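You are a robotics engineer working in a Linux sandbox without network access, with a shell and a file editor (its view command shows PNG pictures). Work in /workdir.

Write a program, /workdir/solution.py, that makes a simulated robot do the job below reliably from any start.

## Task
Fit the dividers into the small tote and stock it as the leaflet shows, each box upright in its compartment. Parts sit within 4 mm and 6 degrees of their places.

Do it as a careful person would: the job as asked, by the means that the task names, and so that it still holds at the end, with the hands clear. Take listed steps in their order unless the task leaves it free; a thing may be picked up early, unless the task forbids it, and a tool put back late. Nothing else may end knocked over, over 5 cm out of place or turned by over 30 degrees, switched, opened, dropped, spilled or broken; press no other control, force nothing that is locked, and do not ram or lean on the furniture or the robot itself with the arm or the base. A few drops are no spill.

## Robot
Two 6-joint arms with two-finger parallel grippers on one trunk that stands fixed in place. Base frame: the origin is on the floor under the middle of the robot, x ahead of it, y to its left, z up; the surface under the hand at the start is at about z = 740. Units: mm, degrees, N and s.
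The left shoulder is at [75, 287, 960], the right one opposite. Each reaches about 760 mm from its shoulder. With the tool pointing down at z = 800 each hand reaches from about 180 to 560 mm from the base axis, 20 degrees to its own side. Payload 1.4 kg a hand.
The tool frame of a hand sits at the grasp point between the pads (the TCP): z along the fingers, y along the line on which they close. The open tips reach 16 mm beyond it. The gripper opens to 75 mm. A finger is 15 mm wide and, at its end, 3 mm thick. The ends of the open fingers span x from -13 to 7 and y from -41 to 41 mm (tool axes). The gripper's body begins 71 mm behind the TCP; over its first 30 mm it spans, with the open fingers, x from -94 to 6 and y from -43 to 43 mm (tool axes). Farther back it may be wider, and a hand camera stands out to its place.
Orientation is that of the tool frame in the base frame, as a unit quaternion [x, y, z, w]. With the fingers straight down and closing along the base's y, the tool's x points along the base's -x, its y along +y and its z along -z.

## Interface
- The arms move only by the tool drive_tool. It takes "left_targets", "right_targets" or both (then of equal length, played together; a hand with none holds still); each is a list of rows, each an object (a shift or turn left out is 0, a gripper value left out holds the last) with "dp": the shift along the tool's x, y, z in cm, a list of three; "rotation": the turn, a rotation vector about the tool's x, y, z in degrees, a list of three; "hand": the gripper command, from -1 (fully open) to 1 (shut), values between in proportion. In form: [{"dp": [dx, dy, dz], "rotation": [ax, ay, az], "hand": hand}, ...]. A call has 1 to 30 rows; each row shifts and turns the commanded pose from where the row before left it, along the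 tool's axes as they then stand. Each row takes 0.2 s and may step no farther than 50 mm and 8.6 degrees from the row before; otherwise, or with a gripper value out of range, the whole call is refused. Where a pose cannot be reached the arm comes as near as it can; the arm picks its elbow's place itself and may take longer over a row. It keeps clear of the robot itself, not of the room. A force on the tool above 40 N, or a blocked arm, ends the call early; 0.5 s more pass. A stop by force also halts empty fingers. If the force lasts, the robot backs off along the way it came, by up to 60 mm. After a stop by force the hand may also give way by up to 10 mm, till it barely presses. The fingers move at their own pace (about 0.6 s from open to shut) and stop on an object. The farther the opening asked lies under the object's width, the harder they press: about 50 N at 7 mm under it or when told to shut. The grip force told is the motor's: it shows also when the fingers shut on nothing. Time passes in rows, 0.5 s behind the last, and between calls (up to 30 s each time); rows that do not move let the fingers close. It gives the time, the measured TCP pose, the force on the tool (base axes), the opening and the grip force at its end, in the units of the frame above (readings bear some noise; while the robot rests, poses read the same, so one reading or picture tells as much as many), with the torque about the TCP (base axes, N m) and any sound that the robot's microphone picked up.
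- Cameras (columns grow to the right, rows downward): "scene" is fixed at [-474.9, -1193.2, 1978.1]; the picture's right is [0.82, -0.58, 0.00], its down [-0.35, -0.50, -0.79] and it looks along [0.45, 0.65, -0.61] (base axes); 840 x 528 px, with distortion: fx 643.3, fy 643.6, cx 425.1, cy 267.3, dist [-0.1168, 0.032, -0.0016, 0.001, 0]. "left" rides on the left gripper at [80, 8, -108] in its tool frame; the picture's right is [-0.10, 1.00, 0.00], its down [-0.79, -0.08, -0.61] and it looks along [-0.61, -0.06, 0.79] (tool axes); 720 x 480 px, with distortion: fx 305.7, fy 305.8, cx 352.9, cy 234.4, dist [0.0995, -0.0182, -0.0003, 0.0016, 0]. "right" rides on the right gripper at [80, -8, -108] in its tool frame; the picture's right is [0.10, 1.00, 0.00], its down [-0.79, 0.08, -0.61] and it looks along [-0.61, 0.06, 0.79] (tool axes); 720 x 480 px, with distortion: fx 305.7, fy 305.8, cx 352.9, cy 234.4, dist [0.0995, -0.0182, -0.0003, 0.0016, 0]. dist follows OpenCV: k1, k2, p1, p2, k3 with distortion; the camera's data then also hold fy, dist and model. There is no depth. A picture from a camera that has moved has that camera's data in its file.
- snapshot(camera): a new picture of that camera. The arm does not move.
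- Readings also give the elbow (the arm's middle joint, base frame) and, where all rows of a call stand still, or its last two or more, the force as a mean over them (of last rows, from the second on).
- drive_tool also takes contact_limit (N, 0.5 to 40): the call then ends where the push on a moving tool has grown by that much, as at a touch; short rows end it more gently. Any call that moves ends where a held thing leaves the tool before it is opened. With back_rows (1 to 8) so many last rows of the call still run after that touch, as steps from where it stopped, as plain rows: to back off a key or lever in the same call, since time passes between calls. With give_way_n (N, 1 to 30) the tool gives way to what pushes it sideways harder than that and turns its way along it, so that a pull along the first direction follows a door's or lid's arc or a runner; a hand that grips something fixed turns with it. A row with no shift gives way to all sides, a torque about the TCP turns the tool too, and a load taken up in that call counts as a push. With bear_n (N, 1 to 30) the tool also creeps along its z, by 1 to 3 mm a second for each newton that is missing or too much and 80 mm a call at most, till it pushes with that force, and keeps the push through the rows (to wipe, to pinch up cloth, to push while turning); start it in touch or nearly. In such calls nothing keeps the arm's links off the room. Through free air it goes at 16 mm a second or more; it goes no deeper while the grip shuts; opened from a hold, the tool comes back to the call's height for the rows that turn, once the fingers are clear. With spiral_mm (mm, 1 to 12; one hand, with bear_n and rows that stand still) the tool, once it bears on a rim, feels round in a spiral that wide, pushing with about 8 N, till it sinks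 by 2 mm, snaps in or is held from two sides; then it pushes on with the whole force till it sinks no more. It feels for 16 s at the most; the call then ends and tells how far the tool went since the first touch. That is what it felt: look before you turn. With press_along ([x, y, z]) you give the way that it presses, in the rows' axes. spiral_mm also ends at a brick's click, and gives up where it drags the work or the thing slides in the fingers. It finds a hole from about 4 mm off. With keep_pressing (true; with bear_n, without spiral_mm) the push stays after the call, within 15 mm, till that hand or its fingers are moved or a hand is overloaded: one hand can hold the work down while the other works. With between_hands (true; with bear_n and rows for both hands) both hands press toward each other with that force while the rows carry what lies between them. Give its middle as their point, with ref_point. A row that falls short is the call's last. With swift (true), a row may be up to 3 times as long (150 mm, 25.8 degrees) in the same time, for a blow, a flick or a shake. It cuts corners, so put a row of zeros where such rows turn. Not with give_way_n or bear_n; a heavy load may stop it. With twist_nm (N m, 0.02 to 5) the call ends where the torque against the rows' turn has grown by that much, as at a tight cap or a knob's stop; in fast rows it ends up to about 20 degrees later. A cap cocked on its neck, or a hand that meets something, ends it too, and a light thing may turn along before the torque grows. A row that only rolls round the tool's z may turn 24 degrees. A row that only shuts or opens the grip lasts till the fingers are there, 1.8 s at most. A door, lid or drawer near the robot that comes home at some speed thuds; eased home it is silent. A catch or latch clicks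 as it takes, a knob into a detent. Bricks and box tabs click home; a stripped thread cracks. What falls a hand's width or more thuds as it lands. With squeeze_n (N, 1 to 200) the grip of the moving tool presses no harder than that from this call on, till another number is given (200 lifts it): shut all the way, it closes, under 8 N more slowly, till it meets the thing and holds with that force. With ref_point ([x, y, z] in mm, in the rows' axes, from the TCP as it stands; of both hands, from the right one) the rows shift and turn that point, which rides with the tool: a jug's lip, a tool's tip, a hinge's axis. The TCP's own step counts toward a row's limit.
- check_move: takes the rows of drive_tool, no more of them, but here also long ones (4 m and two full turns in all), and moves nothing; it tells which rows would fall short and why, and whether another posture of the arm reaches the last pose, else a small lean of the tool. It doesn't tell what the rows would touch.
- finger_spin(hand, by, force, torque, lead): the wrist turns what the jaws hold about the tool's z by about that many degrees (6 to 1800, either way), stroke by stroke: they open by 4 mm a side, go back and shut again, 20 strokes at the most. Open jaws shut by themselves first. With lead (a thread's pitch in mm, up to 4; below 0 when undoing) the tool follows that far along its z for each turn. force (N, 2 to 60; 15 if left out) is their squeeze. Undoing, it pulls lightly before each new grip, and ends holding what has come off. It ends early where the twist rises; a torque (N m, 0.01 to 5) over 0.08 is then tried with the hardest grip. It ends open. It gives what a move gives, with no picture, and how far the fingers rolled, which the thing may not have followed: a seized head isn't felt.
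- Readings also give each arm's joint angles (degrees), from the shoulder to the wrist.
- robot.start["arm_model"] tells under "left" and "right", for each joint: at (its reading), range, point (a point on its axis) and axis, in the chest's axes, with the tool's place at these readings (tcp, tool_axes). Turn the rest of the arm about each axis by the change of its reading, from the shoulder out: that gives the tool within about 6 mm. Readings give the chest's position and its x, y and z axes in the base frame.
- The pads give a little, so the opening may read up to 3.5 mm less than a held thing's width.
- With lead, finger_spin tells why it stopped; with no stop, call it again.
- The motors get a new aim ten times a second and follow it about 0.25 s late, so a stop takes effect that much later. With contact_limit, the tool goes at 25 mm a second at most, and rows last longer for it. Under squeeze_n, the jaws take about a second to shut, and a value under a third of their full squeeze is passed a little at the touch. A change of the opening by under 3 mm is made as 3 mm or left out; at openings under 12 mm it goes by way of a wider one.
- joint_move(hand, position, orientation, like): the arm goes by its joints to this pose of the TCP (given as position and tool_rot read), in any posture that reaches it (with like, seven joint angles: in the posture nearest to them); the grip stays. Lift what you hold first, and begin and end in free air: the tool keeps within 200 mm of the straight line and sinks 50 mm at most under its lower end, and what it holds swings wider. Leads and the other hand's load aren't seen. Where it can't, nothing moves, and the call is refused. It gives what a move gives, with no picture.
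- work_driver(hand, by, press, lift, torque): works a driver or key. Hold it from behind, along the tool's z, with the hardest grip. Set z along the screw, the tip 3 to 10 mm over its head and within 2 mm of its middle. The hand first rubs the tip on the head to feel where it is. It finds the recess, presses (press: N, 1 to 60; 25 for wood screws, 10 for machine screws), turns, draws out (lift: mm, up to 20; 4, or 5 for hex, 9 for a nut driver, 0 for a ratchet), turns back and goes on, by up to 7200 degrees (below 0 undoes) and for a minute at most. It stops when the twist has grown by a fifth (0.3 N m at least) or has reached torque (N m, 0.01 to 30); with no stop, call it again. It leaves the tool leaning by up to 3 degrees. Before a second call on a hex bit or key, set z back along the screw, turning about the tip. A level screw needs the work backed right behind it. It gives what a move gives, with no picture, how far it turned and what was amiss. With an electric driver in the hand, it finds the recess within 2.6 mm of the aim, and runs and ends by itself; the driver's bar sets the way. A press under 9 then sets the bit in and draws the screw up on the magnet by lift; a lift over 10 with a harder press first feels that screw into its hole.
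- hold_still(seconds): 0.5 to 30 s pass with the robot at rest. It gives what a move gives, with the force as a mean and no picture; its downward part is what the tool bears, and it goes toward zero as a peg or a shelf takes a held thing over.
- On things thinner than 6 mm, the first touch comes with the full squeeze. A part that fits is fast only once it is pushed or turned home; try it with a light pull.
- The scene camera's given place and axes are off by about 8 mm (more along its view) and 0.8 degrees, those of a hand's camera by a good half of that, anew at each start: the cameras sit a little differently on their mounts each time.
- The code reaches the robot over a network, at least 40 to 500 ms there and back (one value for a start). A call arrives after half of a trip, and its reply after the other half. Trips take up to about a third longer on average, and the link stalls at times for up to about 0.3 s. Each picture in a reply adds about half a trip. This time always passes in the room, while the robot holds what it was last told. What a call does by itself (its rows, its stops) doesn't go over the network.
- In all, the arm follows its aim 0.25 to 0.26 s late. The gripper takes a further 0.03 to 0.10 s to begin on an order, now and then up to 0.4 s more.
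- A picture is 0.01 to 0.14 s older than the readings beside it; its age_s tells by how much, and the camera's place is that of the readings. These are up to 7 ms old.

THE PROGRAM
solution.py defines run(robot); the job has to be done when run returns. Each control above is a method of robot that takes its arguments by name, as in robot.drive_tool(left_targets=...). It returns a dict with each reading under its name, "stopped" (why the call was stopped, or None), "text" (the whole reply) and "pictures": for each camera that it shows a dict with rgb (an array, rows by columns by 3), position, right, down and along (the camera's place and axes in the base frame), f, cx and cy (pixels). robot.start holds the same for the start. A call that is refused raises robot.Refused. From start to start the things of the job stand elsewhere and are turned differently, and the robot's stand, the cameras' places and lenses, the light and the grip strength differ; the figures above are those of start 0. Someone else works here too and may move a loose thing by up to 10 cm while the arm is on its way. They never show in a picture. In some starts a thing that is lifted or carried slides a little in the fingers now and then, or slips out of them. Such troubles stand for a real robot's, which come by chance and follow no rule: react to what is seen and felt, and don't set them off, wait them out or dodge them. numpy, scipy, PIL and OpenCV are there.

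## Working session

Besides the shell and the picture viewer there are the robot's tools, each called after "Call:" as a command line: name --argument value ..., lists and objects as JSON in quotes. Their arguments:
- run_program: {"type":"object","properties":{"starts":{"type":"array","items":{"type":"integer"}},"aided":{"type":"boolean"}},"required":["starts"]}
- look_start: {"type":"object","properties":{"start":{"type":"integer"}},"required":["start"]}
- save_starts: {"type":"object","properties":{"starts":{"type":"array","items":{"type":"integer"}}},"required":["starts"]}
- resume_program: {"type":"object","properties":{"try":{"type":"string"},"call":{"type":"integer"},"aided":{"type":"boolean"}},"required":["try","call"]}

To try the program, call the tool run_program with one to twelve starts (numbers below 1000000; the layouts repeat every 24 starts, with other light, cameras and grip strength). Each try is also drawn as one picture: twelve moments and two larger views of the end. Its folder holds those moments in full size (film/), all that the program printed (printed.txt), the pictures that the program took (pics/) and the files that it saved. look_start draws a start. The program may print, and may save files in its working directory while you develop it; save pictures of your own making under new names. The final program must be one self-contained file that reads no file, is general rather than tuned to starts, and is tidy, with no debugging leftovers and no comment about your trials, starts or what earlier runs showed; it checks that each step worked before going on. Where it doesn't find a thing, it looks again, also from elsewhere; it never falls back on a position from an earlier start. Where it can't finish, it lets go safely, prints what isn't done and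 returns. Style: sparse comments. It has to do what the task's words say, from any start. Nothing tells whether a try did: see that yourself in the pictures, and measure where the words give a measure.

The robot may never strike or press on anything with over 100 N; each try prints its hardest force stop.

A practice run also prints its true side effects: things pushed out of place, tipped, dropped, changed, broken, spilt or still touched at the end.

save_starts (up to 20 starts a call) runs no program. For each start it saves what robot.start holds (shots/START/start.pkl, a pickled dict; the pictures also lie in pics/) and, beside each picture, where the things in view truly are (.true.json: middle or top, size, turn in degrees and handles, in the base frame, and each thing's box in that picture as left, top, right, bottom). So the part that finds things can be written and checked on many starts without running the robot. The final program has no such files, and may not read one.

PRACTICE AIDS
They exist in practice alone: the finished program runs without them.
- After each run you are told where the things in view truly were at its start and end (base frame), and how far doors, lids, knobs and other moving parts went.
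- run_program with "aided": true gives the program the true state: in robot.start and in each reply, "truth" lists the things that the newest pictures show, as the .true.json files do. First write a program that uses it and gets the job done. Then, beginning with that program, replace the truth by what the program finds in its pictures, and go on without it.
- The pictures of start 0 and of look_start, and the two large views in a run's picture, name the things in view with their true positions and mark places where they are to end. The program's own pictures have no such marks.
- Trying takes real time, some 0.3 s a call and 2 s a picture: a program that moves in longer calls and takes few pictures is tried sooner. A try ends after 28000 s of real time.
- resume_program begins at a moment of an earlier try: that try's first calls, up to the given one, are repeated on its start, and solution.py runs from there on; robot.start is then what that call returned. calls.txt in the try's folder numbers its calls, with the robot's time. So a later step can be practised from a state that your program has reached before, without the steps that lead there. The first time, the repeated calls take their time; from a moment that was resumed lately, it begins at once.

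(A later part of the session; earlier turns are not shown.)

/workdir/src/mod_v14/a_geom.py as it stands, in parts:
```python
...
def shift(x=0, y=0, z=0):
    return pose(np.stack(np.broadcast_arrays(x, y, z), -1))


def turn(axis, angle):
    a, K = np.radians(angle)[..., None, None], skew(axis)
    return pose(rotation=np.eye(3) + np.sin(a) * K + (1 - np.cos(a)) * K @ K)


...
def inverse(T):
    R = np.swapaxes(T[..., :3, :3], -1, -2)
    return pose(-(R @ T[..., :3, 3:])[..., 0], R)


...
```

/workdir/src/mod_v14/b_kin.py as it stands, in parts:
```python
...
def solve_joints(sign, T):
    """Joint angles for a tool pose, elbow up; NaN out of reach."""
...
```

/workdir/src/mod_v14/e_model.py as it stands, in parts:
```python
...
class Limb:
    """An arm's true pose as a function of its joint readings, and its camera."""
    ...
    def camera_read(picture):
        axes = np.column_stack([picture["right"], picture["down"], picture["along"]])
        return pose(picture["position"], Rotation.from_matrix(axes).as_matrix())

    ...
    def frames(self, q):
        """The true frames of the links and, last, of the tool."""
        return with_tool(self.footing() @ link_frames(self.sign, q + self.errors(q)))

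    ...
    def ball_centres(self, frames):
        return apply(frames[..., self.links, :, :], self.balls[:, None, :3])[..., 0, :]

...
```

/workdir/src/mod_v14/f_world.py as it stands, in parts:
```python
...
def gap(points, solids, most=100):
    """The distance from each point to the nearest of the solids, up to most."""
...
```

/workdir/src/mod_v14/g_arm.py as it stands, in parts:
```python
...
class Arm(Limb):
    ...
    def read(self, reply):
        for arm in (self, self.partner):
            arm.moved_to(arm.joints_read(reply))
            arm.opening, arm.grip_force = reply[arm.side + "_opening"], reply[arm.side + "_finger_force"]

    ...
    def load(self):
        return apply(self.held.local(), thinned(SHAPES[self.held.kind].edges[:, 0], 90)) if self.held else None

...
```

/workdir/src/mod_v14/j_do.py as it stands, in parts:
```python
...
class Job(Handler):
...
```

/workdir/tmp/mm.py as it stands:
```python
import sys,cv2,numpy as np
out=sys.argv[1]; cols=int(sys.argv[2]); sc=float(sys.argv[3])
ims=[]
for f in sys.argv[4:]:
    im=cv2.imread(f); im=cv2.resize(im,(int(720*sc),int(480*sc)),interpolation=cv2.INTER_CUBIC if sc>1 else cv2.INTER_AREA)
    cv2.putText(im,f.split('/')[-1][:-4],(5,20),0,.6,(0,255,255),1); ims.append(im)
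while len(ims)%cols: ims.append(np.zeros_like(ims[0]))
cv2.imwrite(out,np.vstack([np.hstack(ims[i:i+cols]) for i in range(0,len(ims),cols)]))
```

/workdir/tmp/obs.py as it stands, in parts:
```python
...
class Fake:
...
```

Call:
run_program --starts '[224,225,226,227,228,229,230,231]'

```text
start 224: the program ran to its end; ended at 3152 s after 964 calls; force stops 0; side effects: none; picture: runs/032_start224/film.png
truly, at the start (base frame, mm): small tote middle [575.0, 44.0, 775.0], turned -78.0 degrees; long divider middle [340.0, 16.0, 776.0], turned -96.0 degrees; long divider middle [384.0, 11.0, 776.0], turned -96.0 degrees; short divider middle [474.0, 342.0, 776.0], turned -93.0 degrees; short divider middle [518.0, 339.0, 776.0], turned -93.0 degrees; short divider middle [562.0, 337.0, 776.0], turned -93.0 degrees; candle bulb box middle [316.0, -274.0, 788.0], turned -165.0 degrees; candle bulb box middle [652.0, 376.0, 788.0], turned 176.0 degrees; gauze box middle [480.0, -266.0, 787.0], turned -157.0 degrees; loose tea box middle [339.0, -384.0, 786.0], turned -92.0 degrees; hand cream box middle [671.0, -186.0, 784.0], turned 143.0 degrees; ear plug box middle [570.0, -274.0, 783.0], turned 140.0 degrees; loose tea box middle [362.0, 255.0, 786.0], turned -74.0 degrees; hand cream box middle [686.0, -364.0, 784.0], turned -140.0 degrees; ear plug box middle [396.0, -189.0, 783.0], turned -108.0 degrees; small battery box middle [792.0, -348.0, 782.0], turned 179.0 degrees
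truly, at the end (base frame, mm): small tote middle [577.0, 43.0, 775.0], turned -78.0 degrees; long divider middle [609.0, 49.0, 774.0], turned -78.0 degrees; long divider middle [545.0, 36.0, 774.0], turned -78.0 degrees; short divider middle [577.0, 42.0, 774.0], turned -168.0 degrees; short divider middle [592.0, -30.0, 774.0], turned -168.0 degrees; short divider middle [562.0, 115.0, 774.0], turned -169.0 degrees; candle bulb box middle [633.0, 92.0, 792.0], turned -78.0 degrees; candle bulb box middle [619.0, 165.0, 792.0], turned -169.0 degrees; gauze box middle [649.0, 19.0, 791.0], turned -78.0 degrees; loose tea box middle [663.0, -52.0, 790.0], turned -78.0 degrees; hand cream box middle [618.0, -154.0, 766.0], turned 117.0 degrees; ear plug box middle [504.0, 65.0, 787.0], turned 101.0 degrees; loose tea box middle [599.0, -67.0, 790.0], turned -169.0 degrees; hand cream box middle [553.0, 151.0, 788.0], turned -168.0 degrees; ear plug box middle [570.0, 78.0, 787.0], turned -78.0 degrees; small battery box middle [518.0, -6.0, 786.0], turned -169.0 degrees
the pink box does not go down to its place
no way is found to bring a orange box to its place
no way is found to bring a orange box to its place
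no way is found to bring a orange box to its place
no way is found to bring a orange box to its place
no way is found to bring a orange box to its place
no way is found to bring a orange box to its place
no way is found to bring a orange box to its place
no way is found to bring a orange box to its place
Not in place: orange box

start 225: the program ran to its end; ended at 2031 s after 694 calls; force stops 0; side effects: none; picture: runs/032_start225/film.png
truly, at the start (base frame, mm): small tote middle [497.0, -120.0, 775.0], turned -89.0 degrees; long divider middle [300.0, -51.0, 776.0], turned -89.0 degrees; long divider middle [344.0, -50.0, 776.0], turned -89.0 degrees; short divider middle [527.0, 207.0, 776.0], turned -82.0 degrees; short divider middle [571.0, 212.0, 776.0], turned -82.0 degrees; short divider middle [614.0, 218.0, 776.0], turned -82.0 degrees; candle bulb box middle [473.0, -489.0, 788.0], turned -141.0 degrees; candle bulb box middle [437.0, 221.0, 788.0], turned -126.0 degrees; gauze box middle [376.0, -369.0, 787.0], turned 31.0 degrees; loose tea box middle [638.0, -601.0, 786.0], turned 95.0 degrees; hand cream box middle [510.0, -574.0, 784.0], turned -10.0 degrees; ear plug box middle [597.0, -373.0, 783.0], turned 108.0 degrees; loose tea box middle [292.0, 239.0, 786.0], turned -149.0 degrees; hand cream box middle [285.0, -347.0, 784.0], turned -55.0 degrees; ear plug box middle [684.0, -529.0, 783.0], turned -95.0 degrees; small battery box middle [496.0, -362.0, 782.0], turned -84.0 degrees
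truly, at the end (base frame, mm): small tote middle [497.0, -121.0, 775.0], turned -89.0 degrees; long divider middle [530.0, -120.0, 774.0], turned 91.0 degrees; long divider middle [464.0, -120.0, 774.0], turned 91.0 degrees; short divider middle [496.0, -46.0, 774.0], turned 1.0 degrees; short divider middle [498.0, -195.0, 774.0], turned -179.0 degrees; short divider middle [497.0, -120.0, 774.0], turned 1.0 degrees; candle bulb box middle [561.0, -83.0, 792.0], turned -89.0 degrees; candle bulb box middle [562.0, -8.0, 792.0], turned -89.0 degrees; gauze box middle [563.0, -156.0, 791.0], turned 1.0 degrees; loose tea box middle [497.0, -232.0, 790.0], turned 91.0 degrees; hand cream box middle [495.0, -9.0, 788.0], turned 1.0 degrees; ear plug box middle [497.0, -83.0, 787.0], turned 90.0 degrees; loose tea box middle [564.0, -230.0, 790.0], turned 91.0 degrees; hand cream box middle [430.0, -10.0, 788.0], turned 1.0 degrees; ear plug box middle [430.0, -84.0, 787.0], turned -89.0 degrees; small battery box middle [432.0, -232.0, 786.0], turned -89.0 degrees
right arm: stopped in row 5 (right hand): the held thing left the tool; the commanded pose is now the measured one
The tote is divided and stocked.

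start 226: the program ran to its end; ended at 1704 s after 595 calls; force stops 0; side effects: none; picture: runs/032_start226/film.png
truly, at the start (base frame, mm): small tote middle [462.0, 46.0, 775.0], turned -95.0 degrees; long divider middle [266.0, 15.0, 776.0], turned -90.0 degrees; long divider middle [310.0, 15.0, 776.0], turned -90.0 degrees; short divider middle [442.0, 325.0, 776.0], turned -92.0 degrees; short divider middle [486.0, 323.0, 776.0], turned -92.0 degrees; short divider middle [530.0, 321.0, 776.0], turned -92.0 degrees; candle bulb box middle [361.0, -264.0, 788.0], turned 62.0 degrees; candle bulb box middle [271.0, 242.0, 788.0], turned 158.0 degrees; gauze box middle [590.0, -262.0, 787.0], turned 31.0 degrees; loose tea box middle [406.0, -501.0, 786.0], turned -153.0 degrees; hand cream box middle [530.0, -403.0, 784.0], turned 53.0 degrees; ear plug box middle [252.0, -326.0, 783.0], turned -126.0 degrees; loose tea box middle [331.0, 331.0, 786.0], turned -58.0 degrees; hand cream box middle [499.0, -178.0, 784.0], turned -26.0 degrees; ear plug box middle [272.0, -206.0, 783.0], turned 101.0 degrees; small battery box middle [342.0, -372.0, 782.0], turned -126.0 degrees
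truly, at the end (base frame, mm): small tote middle [462.0, 45.0, 775.0], turned -95.0 degrees; long divider middle [494.0, 41.0, 774.0], turned 85.0 degrees; long divider middle [429.0, 47.0, 774.0], turned -95.0 degrees; short divider middle [455.0, -30.0, 774.0], turned 175.0 degrees; short divider middle [462.0, 43.0, 774.0], turned 175.0 degrees; short divider middle [468.0, 118.0, 774.0], turned 175.0 degrees; candle bulb box middle [530.0, 76.0, 792.0], turned 84.0 degrees; candle bulb box middle [538.0, 149.0, 792.0], turned 175.0 degrees; gauze box middle [523.0, 1.0, 791.0], turned 85.0 degrees; loose tea box middle [517.0, -73.0, 790.0], turned -95.0 degrees; hand cream box middle [473.0, 154.0, 788.0], turned 175.0 degrees; ear plug box middle [400.0, 87.0, 787.0], turned 175.0 degrees; loose tea box middle [452.0, -67.0, 790.0], turned -5.0 degrees; hand cream box middle [408.0, 161.0, 788.0], turned -5.0 degrees; ear plug box middle [467.0, 82.0, 787.0], turned 175.0 degrees; small battery box middle [386.0, -60.0, 786.0], turned 175.0 degrees
The tote is divided and stocked.

start 227: the program ran to its end; ended at 2340 s after 720 calls; force stops 0; side effects: none; picture: runs/032_start227/film.png
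truly, at the start (base frame, mm): small tote middle [515.0, -88.0, 775.0], turned -81.0 degrees; long divider middle [272.0, -15.0, 776.0], turned -89.0 degrees; long divider middle [316.0, -14.0, 776.0], turned -89.0 degrees; short divider middle [440.0, 244.0, 776.0], turned -97.0 degrees; short divider middle [484.0, 238.0, 776.0], turned -97.0 degrees; short divider middle [527.0, 232.0, 776.0], turned -97.0 degrees; candle bulb box middle [569.0, -582.0, 788.0], turned -27.0 degrees; candle bulb box middle [596.0, 266.0, 788.0], turned 92.0 degrees; gauze box middle [782.0, -326.0, 787.0], turned -71.0 degrees; loose tea box middle [448.0, -302.0, 786.0], turned 97.0 degrees; hand cream box middle [581.0, -311.0, 784.0], turned -40.0 degrees; ear plug box middle [362.0, -463.0, 783.0], turned 21.0 degrees; loose tea box middle [344.0, 243.0, 786.0], turned -86.0 degrees; hand cream box middle [318.0, -378.0, 784.0], turned -121.0 degrees; ear plug box middle [559.0, -413.0, 783.0], turned 16.0 degrees; small battery box middle [737.0, -438.0, 782.0], turned 16.0 degrees
truly, at the end (base frame, mm): small tote middle [513.0, -89.0, 775.0], turned -80.0 degrees; long divider middle [480.0, -93.0, 774.0], turned 100.0 degrees; long divider middle [545.0, -83.0, 774.0], turned -81.0 degrees; short divider middle [526.0, -162.0, 774.0], turned -170.0 degrees; short divider middle [513.0, -88.0, 774.0], turned 10.0 degrees; short divider middle [501.0, -15.0, 774.0], turned -171.0 degrees; candle bulb box middle [573.0, -40.0, 792.0], turned 9.0 degrees; candle bulb box middle [560.0, 31.0, 792.0], turned 100.0 degrees; gauze box middle [586.0, -114.0, 791.0], turned -80.0 degrees; loose tea box middle [595.0, -187.0, 790.0], turned -170.0 degrees; hand cream box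 middle [493.0, 21.0, 788.0], turned 9.0 degrees; ear plug box middle [443.0, -63.0, 787.0], turned 100.0 degrees; loose tea box middle [531.0, -198.0, 790.0], turned -170.0 degrees; hand cream box middle [430.0, 11.0, 788.0], turned 10.0 degrees; ear plug box middle [507.0, -52.0, 787.0], turned 100.0 degrees; small battery box middle [454.0, -135.0, 786.0], turned 10.0 degrees
the short divider is not seen at its place
The tote is divided and stocked.

start 228: the program ran to its end; ended at 2218 s after 748 calls; force stops 0; side effects: none; picture: runs/032_start228/film.png
truly, at the start (base frame, mm): small tote middle [535.0, -99.0, 775.0], turned -82.0 degrees; long divider middle [283.0, -121.0, 776.0], turned -89.0 degrees; long divider middle [327.0, -120.0, 776.0], turned -89.0 degrees; short divider middle [552.0, 197.0, 776.0], turned -101.0 degrees; short divider middle [595.0, 188.0, 776.0], turned -101.0 degrees; short divider middle [638.0, 179.0, 776.0], turned -101.0 degrees; candle bulb box middle [391.0, -461.0, 788.0], turned 127.0 degrees; candle bulb box middle [348.0, 110.0, 788.0], turned -130.0 degrees; gauze box middle [596.0, -469.0, 787.0], turned -102.0 degrees; loose tea box middle [336.0, -563.0, 786.0], turned 27.0 degrees; hand cream box middle [575.0, -327.0, 784.0], turned 87.0 degrees; ear plug box middle [691.0, -391.0, 783.0], turned -179.0 degrees; loose tea box middle [449.0, 148.0, 786.0], turned -164.0 degrees; hand cream box middle [425.0, -323.0, 784.0], turned -102.0 degrees; ear plug box middle [299.0, -473.0, 783.0], turned -156.0 degrees; small battery box middle [553.0, -559.0, 782.0], turned 100.0 degrees
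truly, at the end (base frame, mm): small tote middle [536.0, -99.0, 775.0], turned -82.0 degrees; long divider middle [569.0, -95.0, 774.0], turned -82.0 degrees; long divider middle [504.0, -104.0, 774.0], turned 98.0 degrees; short divider middle [527.0, -26.0, 774.0], turned 8.0 degrees; short divider middle [547.0, -173.0, 774.0], turned -172.0 degrees; short divider middle [537.0, -100.0, 774.0], turned 8.0 degrees; candle bulb box middle [597.0, -52.0, 792.0], turned -172.0 degrees; candle bulb box middle [584.0, 21.0, 792.0], turned -172.0 degrees; gauze box middle [606.0, -126.0, 791.0], turned -82.0 degrees; loose tea box middle [615.0, -201.0, 790.0], turned 98.0 degrees; hand cream box middle [519.0, 11.0, 788.0], turned 98.0 degrees; ear plug box middle [466.0, -71.0, 787.0], turned -172.0 degrees; loose tea box middle [552.0, -209.0, 790.0], turned -172.0 degrees; hand cream box middle [456.0, 3.0, 788.0], turned -82.0 degrees; ear plug box middle [532.0, -61.0, 787.0], turned -172.0 degrees; small battery box middle [486.0, -217.0, 786.0], turned 98.0 degrees
The tote is divided and stocked.

start 229: the program ran to its end; ended at 1598 s after 603 calls; force stops 0; side effects: none; picture: runs/032_start229/film.png
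truly, at the start (base frame, mm): small tote middle [550.0, -47.0, 775.0], turned -90.0 degrees; long divider middle [336.0, -67.0, 776.0], turned -101.0 degrees; long divider middle [379.0, -76.0, 776.0], turned -101.0 degrees; short divider middle [566.0, 290.0, 776.0], turned -116.0 degrees; short divider middle [606.0, 270.0, 776.0], turned -116.0 degrees; short divider middle [645.0, 251.0, 776.0], turned -116.0 degrees; candle bulb box middle [650.0, -350.0, 788.0], turned 160.0 degrees; candle bulb box middle [404.0, 177.0, 788.0], turned -92.0 degrees; gauze box middle [648.0, -258.0, 787.0], turned 55.0 degrees; loose tea box middle [459.0, -258.0, 786.0], turned 98.0 degrees; hand cream box middle [520.0, -412.0, 784.0], turned -76.0 degrees; ear plug box middle [528.0, -574.0, 783.0], turned 90.0 degrees; loose tea box middle [427.0, 268.0, 786.0], turned 72.0 degrees; hand cream box middle [395.0, -354.0, 784.0], turned 49.0 degrees; ear plug box middle [360.0, -582.0, 783.0], turned 16.0 degrees; small battery box middle [361.0, -464.0, 782.0], turned 120.0 degrees
truly, at the end (base frame, mm): small tote middle [550.0, -47.0, 775.0], turned -90.0 degrees; long divider middle [583.0, -47.0, 774.0], turned -90.0 degrees; long divider middle [518.0, -47.0, 774.0], turned -90.0 degrees; short divider middle [551.0, 27.0, 774.0], turned 180.0 degrees; short divider middle [550.0, -122.0, 774.0], turned 180.0 degrees; short divider middle [550.0, -48.0, 774.0], turned -180.0 degrees; candle bulb box middle [616.0, -10.0, 792.0], turned -180.0 degrees; candle bulb box middle [616.0, 64.0, 792.0], turned 0.0 degrees; gauze box middle [616.0, -84.0, 791.0], turned 90.0 degrees; loose tea box middle [615.0, -158.0, 790.0], turned -180.0 degrees; hand cream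 box middle [483.0, 64.0, 788.0], turned 0.0 degrees; ear plug box middle [486.0, -9.0, 787.0], turned 90.0 degrees; loose tea box middle [550.0, -159.0, 790.0], turned -1.0 degrees; hand cream box middle [550.0, 65.0, 788.0], turned 90.0 degrees; ear plug box middle [551.0, -10.0, 787.0], turned 90.0 degrees; small battery box middle [484.0, -84.0, 786.0], turned 90.0 degrees
The tote is divided and stocked.

start 230: the program ran to its end; ended at 2267 s after 744 calls; force stops 0; side effects: none; picture: runs/032_start230/film.png
truly, at the start (base frame, mm): small tote middle [495.0, -90.0, 775.0], turned -85.0 degrees; long divider middle [302.0, -79.0, 776.0], turned -91.0 degrees; long divider middle [346.0, -80.0, 776.0], turned -91.0 degrees; short divider middle [467.0, 249.0, 776.0], turned -112.0 degrees; short divider middle [508.0, 233.0, 776.0], turned -112.0 degrees; short divider middle [549.0, 216.0, 776.0], turned -112.0 degrees; candle bulb box middle [523.0, -569.0, 788.0], turned 5.0 degrees; candle bulb box middle [308.0, 161.0, 788.0], turned 73.0 degrees; gauze box middle [712.0, -460.0, 787.0], turned -23.0 degrees; loose tea box middle [515.0, -358.0, 786.0], turned 89.0 degrees; hand cream box middle [674.0, -585.0, 784.0], turned -169.0 degrees; ear plug box middle [284.0, -397.0, 783.0], turned -68.0 degrees; loose tea box middle [360.0, 284.0, 786.0], turned 18.0 degrees; hand cream box middle [544.0, -452.0, 784.0], turned 94.0 degrees; ear plug box middle [354.0, -645.0, 783.0], turned -31.0 degrees; small battery box middle [500.0, -658.0, 782.0], turned 139.0 degrees
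truly, at the end (base frame, mm): small tote middle [496.0, -89.0, 775.0], turned -85.0 degrees; long divider middle [529.0, -86.0, 774.0], turned 95.0 degrees; long divider middle [464.0, -91.0, 774.0], turned 95.0 degrees; short divider middle [503.0, -163.0, 774.0], turned -175.0 degrees; short divider middle [496.0, -89.0, 774.0], turned -175.0 degrees; short divider middle [491.0, -15.0, 774.0], turned -175.0 degrees; candle bulb box middle [558.0, -47.0, 792.0], turned 95.0 degrees; candle bulb box middle [552.0, 28.0, 792.0], turned -175.0 degrees; gauze box middle [564.0, -120.0, 791.0], turned 5.0 degrees; loose tea box middle [571.0, -194.0, 790.0], turned 95.0 degrees; hand cream box middle [420.0, 17.0, 788.0], turned -175.0 degrees; ear plug box middle [493.0, -52.0, 787.0], turned 4.0 degrees; loose tea box middle [505.0, -200.0, 790.0], turned 5.0 degrees; hand cream box middle [487.0, 22.0, 788.0], turned -175.0 degrees; ear plug box middle [428.0, -57.0, 787.0], turned 95.0 degrees; small battery box middle [441.0, -205.0, 786.0], turned -175.0 degrees
The tote is divided and stocked.

start 231: the program ran to its end; ended at 1514 s after 560 calls; force stops 0; side effects: none; picture: runs/032_start231/film.png
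truly, at the start (base frame, mm): small tote middle [438.0, -13.0, 775.0], turned -90.0 degrees; long divider middle [220.0, -61.0, 776.0], turned -85.0 degrees; long divider middle [263.0, -57.0, 776.0], turned -85.0 degrees; short divider middle [386.0, 317.0, 776.0], turned -103.0 degrees; short divider middle [429.0, 308.0, 776.0], turned -103.0 degrees; short divider middle [472.0, 298.0, 776.0], turned -103.0 degrees; candle bulb box middle [669.0, -474.0, 788.0], turned -154.0 degrees; candle bulb box middle [294.0, 206.0, 788.0], turned 117.0 degrees; gauze box middle [244.0, -257.0, 787.0], turned 152.0 degrees; loose tea box middle [340.0, -348.0, 786.0], turned -90.0 degrees; hand cream box middle [533.0, -228.0, 784.0], turned -154.0 degrees; ear plug box middle [445.0, -299.0, 783.0], turned 31.0 degrees; loose tea box middle [691.0, 249.0, 786.0], turned 29.0 degrees; hand cream box middle [625.0, -368.0, 784.0], turned -89.0 degrees; ear plug box middle [369.0, -452.0, 783.0], turned 77.0 degrees; small battery box middle [293.0, -538.0, 782.0], turned -144.0 degrees
truly, at the end (base frame, mm): small tote middle [438.0, -13.0, 775.0], turned -90.0 degrees; long divider middle [406.0, -14.0, 774.0], turned -90.0 degrees; long divider middle [471.0, -13.0, 774.0], turned -90.0 degrees; short divider middle [439.0, -88.0, 774.0], turned -180.0 degrees; short divider middle [438.0, -14.0, 774.0], turned -180.0 degrees; short divider middle [439.0, 61.0, 774.0], turned -180.0 degrees; candle bulb box middle [502.0, 23.0, 792.0], turned 179.0 degrees; candle bulb box middle [503.0, 99.0, 792.0], turned -180.0 degrees; gauze box middle [504.0, -50.0, 791.0], turned 90.0 degrees; loose tea box middle [504.0, -124.0, 790.0], turned -90.0 degrees; hand cream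 box middle [371.0, 97.0, 788.0], turned -90.0 degrees; ear plug box middle [438.0, 23.0, 787.0], turned 90.0 degrees; loose tea box middle [438.0, -126.0, 790.0], turned 0.0 degrees; hand cream box middle [437.0, 98.0, 788.0], turned -90.0 degrees; ear plug box middle [372.0, 24.0, 787.0], turned 90.0 degrees; small battery box middle [372.0, -51.0, 786.0], turned -180.0 degrees
The tote is divided and stocked.
```

View /workdir/runs/032_start224/film.png

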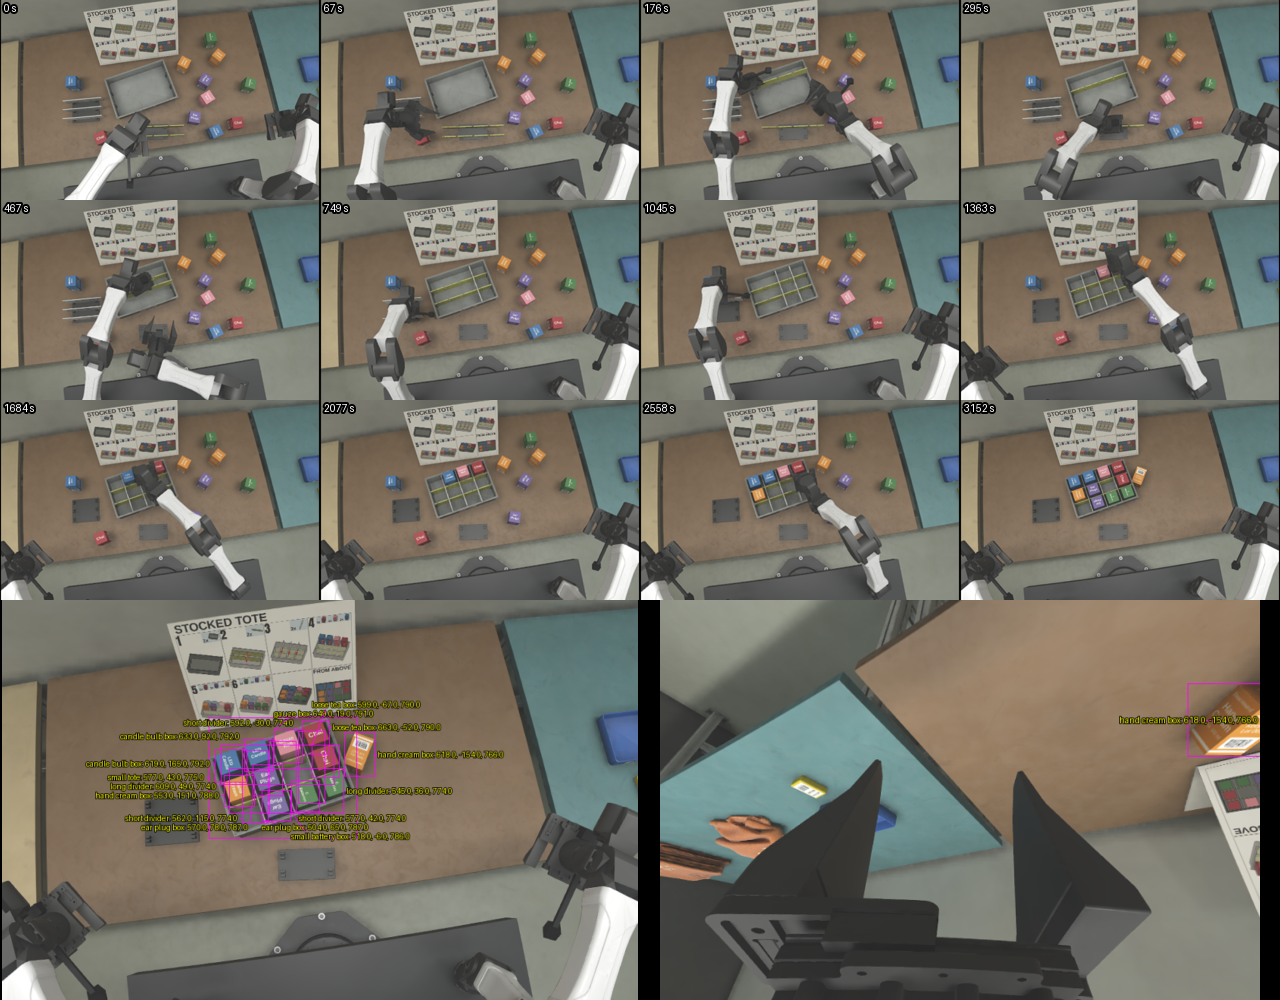

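```bash
cd /workdir && ls runs/032_start224 runs/032_start224/film; ls runs/032_start224/pics | wc -l;  ls runs/032_start224/pics/*.png | xargs -n1 basename | sed 's/.png//;s/_left/l/;s/_right/r/' | tr '\n' ' '; cat runs/032_start224/pics/007_right.json 2>/dev/null | head -c 900
```

```text
runs/032_start224:
calls.txt
film
film.png
pics
printed.txt
solution.py

runs/032_start224/film:
00_0s.png
01_67s.png
02_176s.png
03_295s.png
04_467s.png
05_749s.png
06_1045s.png
07_1363s.png
08_1684s.png
09_2077s.png
10_2558s.png
11_3152s.png
754
000l 000r 000_scene 007r 010r 013r 015r 019l 023l 026l 030l 034r 040l 043l 046l 049l 052l 054r 058r 059l 062r 063l 068r 069l 073r 074l 077r 078l 083r 084l 087r 088l 090r 091l 096l 097r 1001r 1004r 1008r 1011r 1015r 1017r 1019r 1021r 1025r 1027r 1029r 103l 105l 108l 111l 113l 116r 121r 122l 124r 125l 129r 130l 134r 135l 138r 139l 142l 145l 147r 152r 153l 156r 157l 161r 162l 166r 167l 169r 170l 172r 173l 176r 177l 179r 180l 182r 183l 186r 187l 190r 191l 195l 196r 202l 204l 207l 211l 213l 216r 221r 222l 224r 225l 229r 230l 233r 234l 236r 237l 240r 241l 246r 247l 251l 252r 257l 259l 262l 265l 267l 269r 273r 274l 278r 279l 281r 282l 284r 285l 287r 288l 293r 294l 297r 298l 300l 303l 305r 308r 310l 313r 314l 317r 318l 320r 321l 325r 326l 328r 329l 333r 334l 336r 337l 339r 340l 344r 345l 347r 348l 350r 351l 355l 356r 361l 363l 366l 369l 371l 373r 376r 377l 380r 381l 385r 386l 388r 389l 391r 392l 395r 396l 398r 399l 401r 402l 407l 408r 413r 415r 417r 420r 423r 427r 429r 433r 436r 440r 444r 446r 449r 452r 455r 459r 462r 465r 469r 472r 476r 478r 481r 483r 487r 492l 495r 499l 501l 504l 507l 510l 515l 517l 521l 524l 527l 529l 533l 536l 540r 543r 545r 549r 551r 554r 557r 560r 564r 566r 570r 572r 574r 578r 582r 584r 587l 592r 596l 598l 600l 602l 607l 610l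 613l 616l 621l 624l 627r 631l 633l 636l 639l 643l 647r 649r 651r 655r 658r 661r 663r 666r 669r 672r 675r 679r 683l 687r 690r 692r 696r 701r 704r 708r 712l 716r 721l 723l 725l 730l 732l 735l 738l 742l 746l 748l 752l 754l 758l 761l 765l 768l 770l 774l 779r 781r 783r 785r 788r 791r 796r 799r 801r 803r 806r 810r 814r 816r 818r 821r 824r 826r 828r 830r 832r 836r 838r 842r 847l 849l 851l 854l 857l 859l 861l 863l 865l 867l 870l 874l 879r 882r 884r 887r 890r 892r 894r 896r 900r 904r 906r 909r 912r 915r 919r 921r 923r 927r 931r 933l 937r 939r 942r 944r 946r 949r 952r 955r 958r 960r 963r 967r 971l 975r 978r 980r 983r 986r 990r 992r 994r 997r {"position": [472.1, -247.6, 1156.7], "right": [-0.8876, -0.4605, 0.0059], "down": [-0.4606, 0.8876, -0.0037], "along": [-0.0037, -0.006, -1.0], "f": 305.7, "cx": 352.9, "cy": 234.4, "fy": 305.8, "dist": [0.0995, -0.0182, -0.0003, 0.0016, 0], "model": "radial", "age_s": 0.022}
```

```bash
cd /workdir && sed -n '800,964p' runs/032_start224/calls.txt | awk '{printf "%s:%s:%s ",$1,$2,substr($4,1,4)}'; echo; P=runs/032_start224/pics; python tmp/mm.py tmp/a.png 4 0.6 $(for n in 879 882 884 887 890 892 894 896 900 904 906 909 912 915 919 921 923 927 931 937; do ls $P/${n}_*.png; done)
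```

```text
800:2642.8:snap 801:2649.3:driv 802:2649.7:snap 803:2656.0:driv 804:2656.5:snap 805:2662.6:driv 806:2667.9:driv 807:2668.3:snap 808:2671.2:driv 809:2673.0:driv 810:2674.6:driv 811:2675.1:snap 812:2681.1:driv 813:2682.3:join 814:2683.7:driv 815:2687.0:driv 816:2687.5:snap 817:2694.3:driv 818:2694.8:snap 819:2701.3:driv 820:2701.8:snap 821:2705.6:driv 822:2708.2:driv 823:2708.7:snap 824:2713.3:driv 825:2718.6:driv 826:2719.0:snap 827:2725.7:driv 828:2726.1:snap 829:2733.3:driv 830:2733.8:snap 831:2740.9:driv 832:2741.3:snap 833:2743.6:driv 834:2745.4:driv 835:2747.1:driv 836:2747.5:snap 837:2749.9:driv 838:2754.6:driv 839:2755.9:join 840:2756.4:snap 841:2762.8:driv 842:2763.3:snap 843:2769.3:driv 844:2774.5:driv 845:2775.0:snap 846:2778.4:driv 847:2780.8:driv 848:2781.3:snap 849:2787.3:driv 850:2792.5:driv 851:2793.0:snap 852:2800.6:driv 853:2805.7:driv 854:2810.9:driv 855:2811.3:snap 856:2818.5:driv 857:2818.9:snap 858:2827.4:driv 859:2827.9:snap 860:2835.5:driv 861:2840.8:driv 862:2841.3:snap 863:2843.7:driv 864:2845.5:driv 865:2847.1:driv 866:2847.5:snap 867:2852.3:driv 868:2852.8:snap 869:2859.9:driv 870:2866.1:driv 871:2867.2:join 872:2867.7:snap 873:2871.4:driv 874:2872.0:snap 875:2874.7:driv 876:2879.7:driv 877:2880.2:snap 878:2886.5:driv 879:2887.0:snap 880:2893.3:driv 881:2893.8:snap 882:2897.6:driv 883:2900.2:driv 884:2900.7:snap 885:2906.4:driv 886:2911.5:driv 887:2912.1:snap 888:2919.5:driv 889:2924.7:driv 890:2925.2:snap 891:2931.6:driv 892:2936.8:driv 893:2937.3:snap 894:2944.6:driv 895:2945.1:snap 896:2952.7:driv 897:2957.8:driv 898:2958.4:snap 899:2961.1:driv 900:2962.9:driv 901:2964.5:driv 902:2964.9:snap 903:2970.9:driv 904:2972.2:join 905:2977.5:driv 906:2978.0:snap 907:2984.9:driv 908:2986.2:driv 909:2988.9:driv 910:2989.4:snap 911:2995.6:driv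 912:2996.1:snap 913:3002.2:driv 914:3002.7:snap 915:3006.2:driv 916:3008.9:driv 917:3009.3:snap 918:3015.4:driv 919:3020.6:driv 920:3021.1:snap 921:3028.5:driv 922:3033.6:driv 923:3038.8:driv 924:3039.4:snap 925:3046.1:driv 926:3046.5:snap 927:3053.3:driv 928:3053.7:snap 929:3061.2:driv 930:3066.4:driv 931:3066.8:snap 932:3074.1:driv 933:3079.2:driv 934:3084.5:driv 935:3085.0:snap 936:3091.4:driv 937:3096.7:driv 938:3097.2:snap 939:3100.3:driv 940:3102.1:driv 941:3103.7:driv 942:3104.2:snap 943:3110.3:driv 944:3111.4:join 945:3111.9:snap 946:3115.4:driv 947:3117.0:driv 948:3118.7:driv 949:3119.1:snap 950:3122.4:driv 951:3122.9:snap 952:3127.4:driv 953:3128.0:snap 954:3131.6:driv 955:3132.1:snap 956:3135.3:driv 957:3136.9:driv 958:3138.9:driv 959:3139.3:snap 960:3142.9:driv 961:3143.3:snap 962:3146.7:driv 963:3147.1:snap 964:3152.1:driv 
```

View /workdir/tmp/a.png

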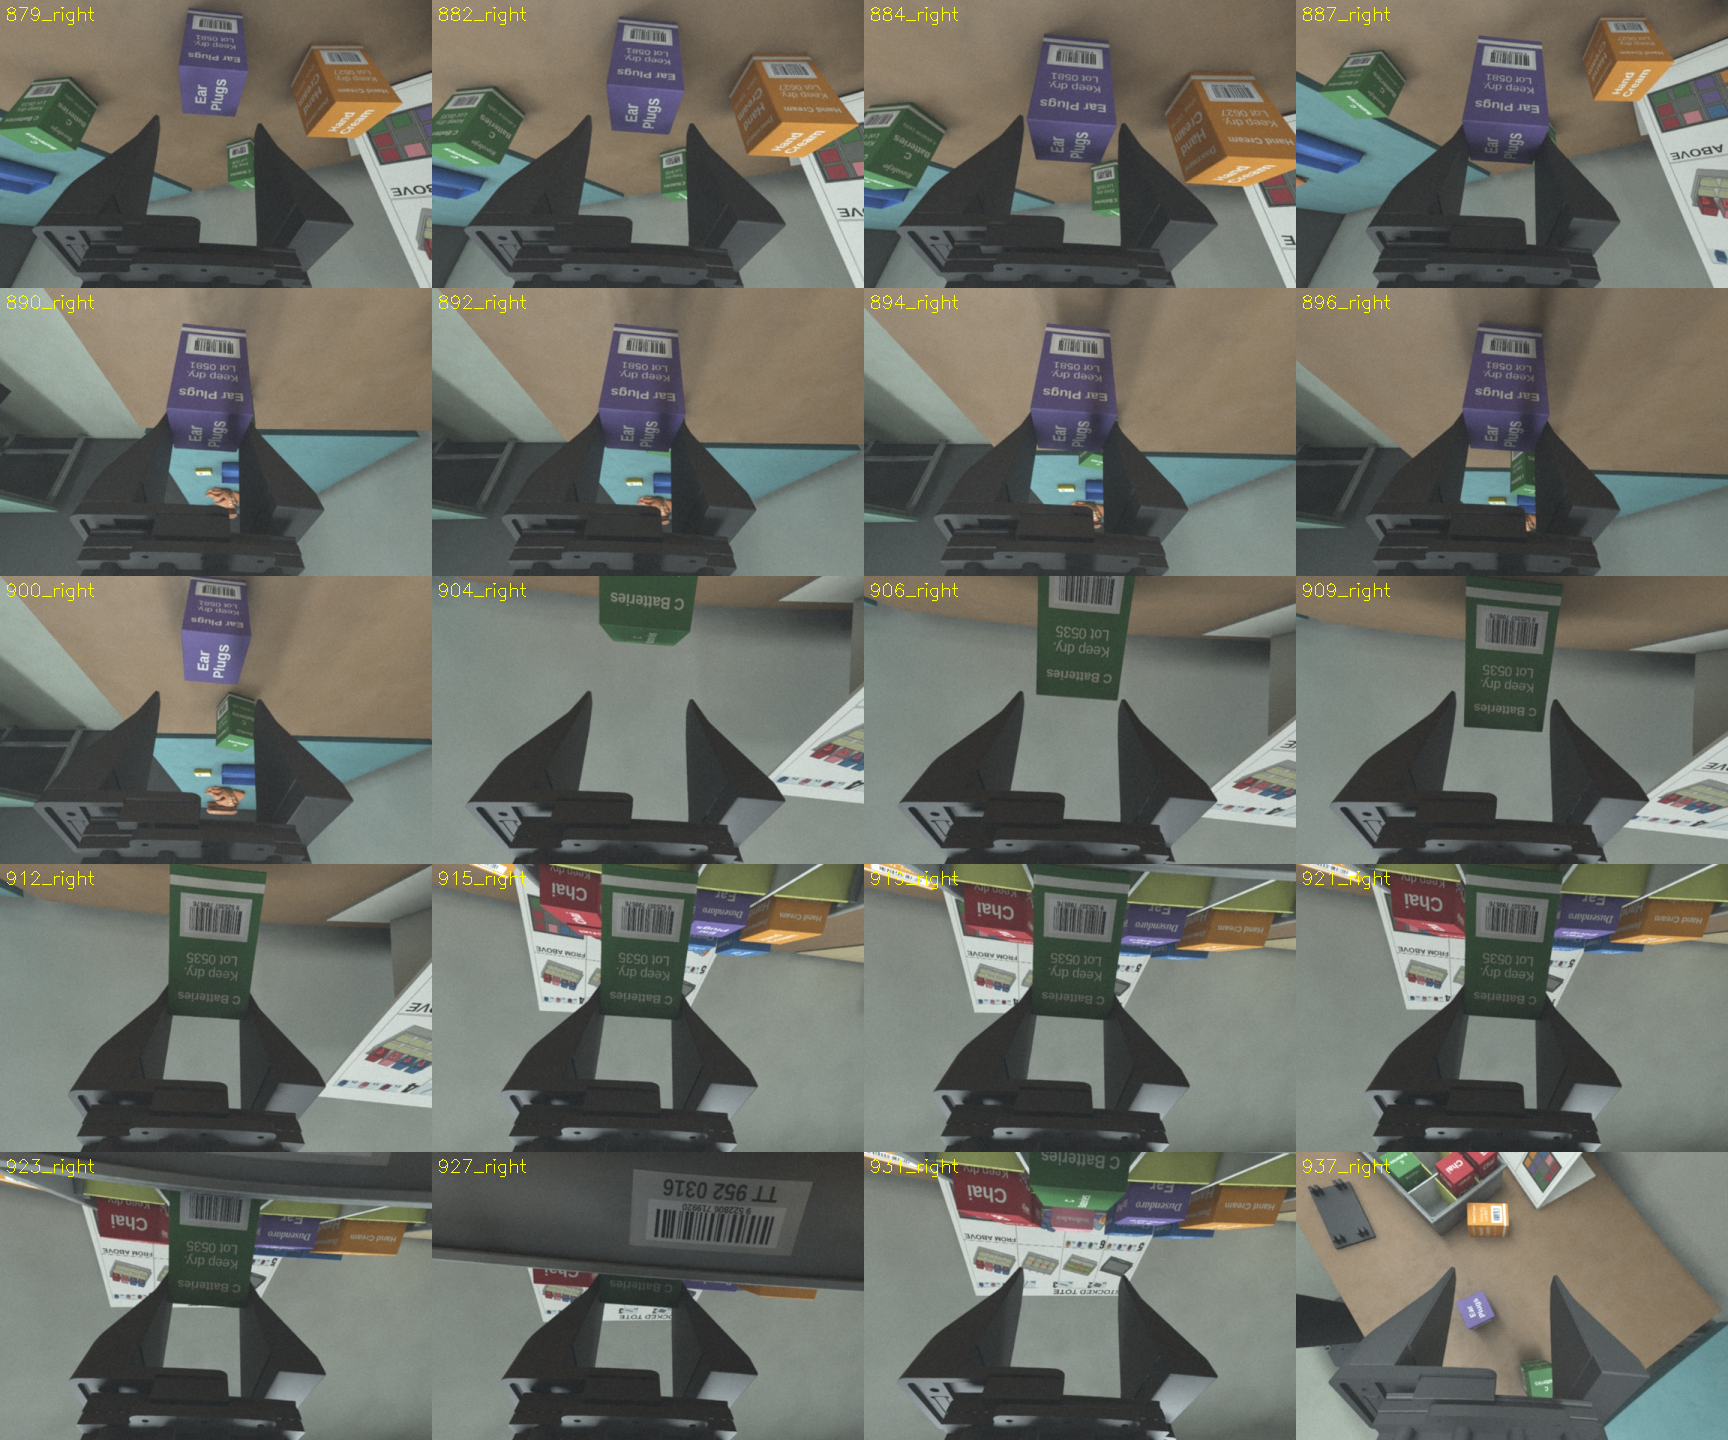

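```bash
cd /workdir && cat > tmp/k1.py <<'E'
exec(open('/workdir/tmp/obs.py').read())
import json
P='/workdir/runs/032_start224/pics/'
def cam(n):
    j=json.load(open(glob.glob(P+f'{n:03d}_right.json')[0]));return Limb.camera_read(j)
st=pickle.load(open('/workdir/runs/031_start216/log.pkl','rb'))['start']
job=Job(Fake(st));arm=job.arms[0]
Q={}
for n in (879,884,887,890,896,900,904,906,909,912,915,919,927):
    T=cam(n)@inverse(arm.camera.anchor);q=solve_joints(1,T);Q[n]=q
    print(n,'cam',cam(n)[:3,3].round(),'tcp',T[:3,3].round(),'z',T[:3,2].round(2),'q',q.round())
box=[(shift(671,-186,784)@turn(Z,143),np.array([26,26,44]))]
for a,b in ((887,890),(900,904),(904,906),(906,909),(909,912),(912,915)):
    way=np.linspace(Q[a],Q[b],40);fr=arm.frames(way);c=arm.ball_centres(fr)
    g=gap(c,box,300)-arm.balls[:,3];k=np.unravel_index(g.argmin(),g.shape)
    print(a,b,'min gap',g.min().round(),'at',k[0],'link',arm.links[k[1]],arm.balls[k[1]],c[k].round())
E
python tmp/k1.py; P=runs/032_start224/pics; python tmp/mm.py tmp/a.png 2 1.2 $P/{900,904,912,915}_right.png
```

```text
879 cam [ 480. -208.  946.] tcp [ 568. -273.  871.] z [ 0.25 -0.2  -0.95] q [  4.  52.  53.  61. 102.  43.]
884 cam [ 483. -208.  892.] tcp [ 572. -274.  819.] z [ 0.26 -0.22 -0.94] q [  4.  55.  60.  51. 103.  43.]
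887 cam [ 483. -207.  999.] tcp [ 571. -273.  924.] z [ 0.25 -0.22 -0.94] q [  4.  57.  32.  77. 103.  43.]
890 cam [ 494. -212. 1003.] tcp [ 486. -322.  929.] z [-0.05 -0.33 -0.94] q [ -1.  38.  65.  80. 109.  97.]
896 cam [ 495. -213.  896.] tcp [ 487. -323.  821.] z [-0.05 -0.33 -0.94] q [ -1.  42.  82.  58. 109.  97.]
900 cam [ 494. -213.  952.] tcp [ 486. -323.  878.] z [-0.06 -0.33 -0.94] q [ -1.  39.  75.  69. 109.  97.]
904 cam [ 651. -351.  848.] tcp [ 782. -349.  875.] z [ 0.91 -0.03 -0.42] q [-4. 73. 35.  7. 88.  0.]
906 cam [ 650. -354.  810.] tcp [ 781. -351.  837.] z [ 0.9  -0.02 -0.43] q [-5. 76. 38.  1. 87. -0.]
909 cam [ 651. -352.  788.] tcp [ 781. -349.  816.] z [ 0.91 -0.02 -0.42] q [-5. 78. 40. -3. 87. -0.]
912 cam [ 638. -352.  847.] tcp [ 770. -348.  862.] z [ 0.86 -0.01 -0.5 ] q [-5. 75. 31. 14. 87. -0.]
915 cam [371. -50. 890.] tcp [498. -15. 907.] z [ 0.85  0.18 -0.49] q [ 39.  25. 110. -13. 113.  14.]
919 cam [378. -46. 861.] tcp [505. -13. 886.] z [ 0.88  0.19 -0.44] q [ 39.  29. 113. -24. 114.  14.]
927 cam [382. -41. 796.] tcp [508.  -9. 823.] z [ 0.89  0.19 -0.42] q [ 39.  40. 115. -37. 115.  14.]
887 890 min gap 170.0 at 0 link 6 [ -6.  34. -79.  17.] [ 578. -234. 1001.]
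900 904 min gap 99.0 at 29 link 6 [  88.   -8. -121.   21.] [ 578. -287.  876.]
904 906 min gap 94.0 at 39 link 6 [ -6.  34. -79.  17.] [ 713. -316.  877.]
906 909 min gap 85.0 at 39 link 6 [ -6.  34. -79.  17.] [ 712. -314.  855.]
909 912 min gap 85.0 at 0 link 6 [ -6.  34. -79.  17.] [ 712. -314.  855.]
912 915 min gap 52.0 at 12 link 6 [  88.   -8. -121.   21.] [ 583. -221.  871.]
```

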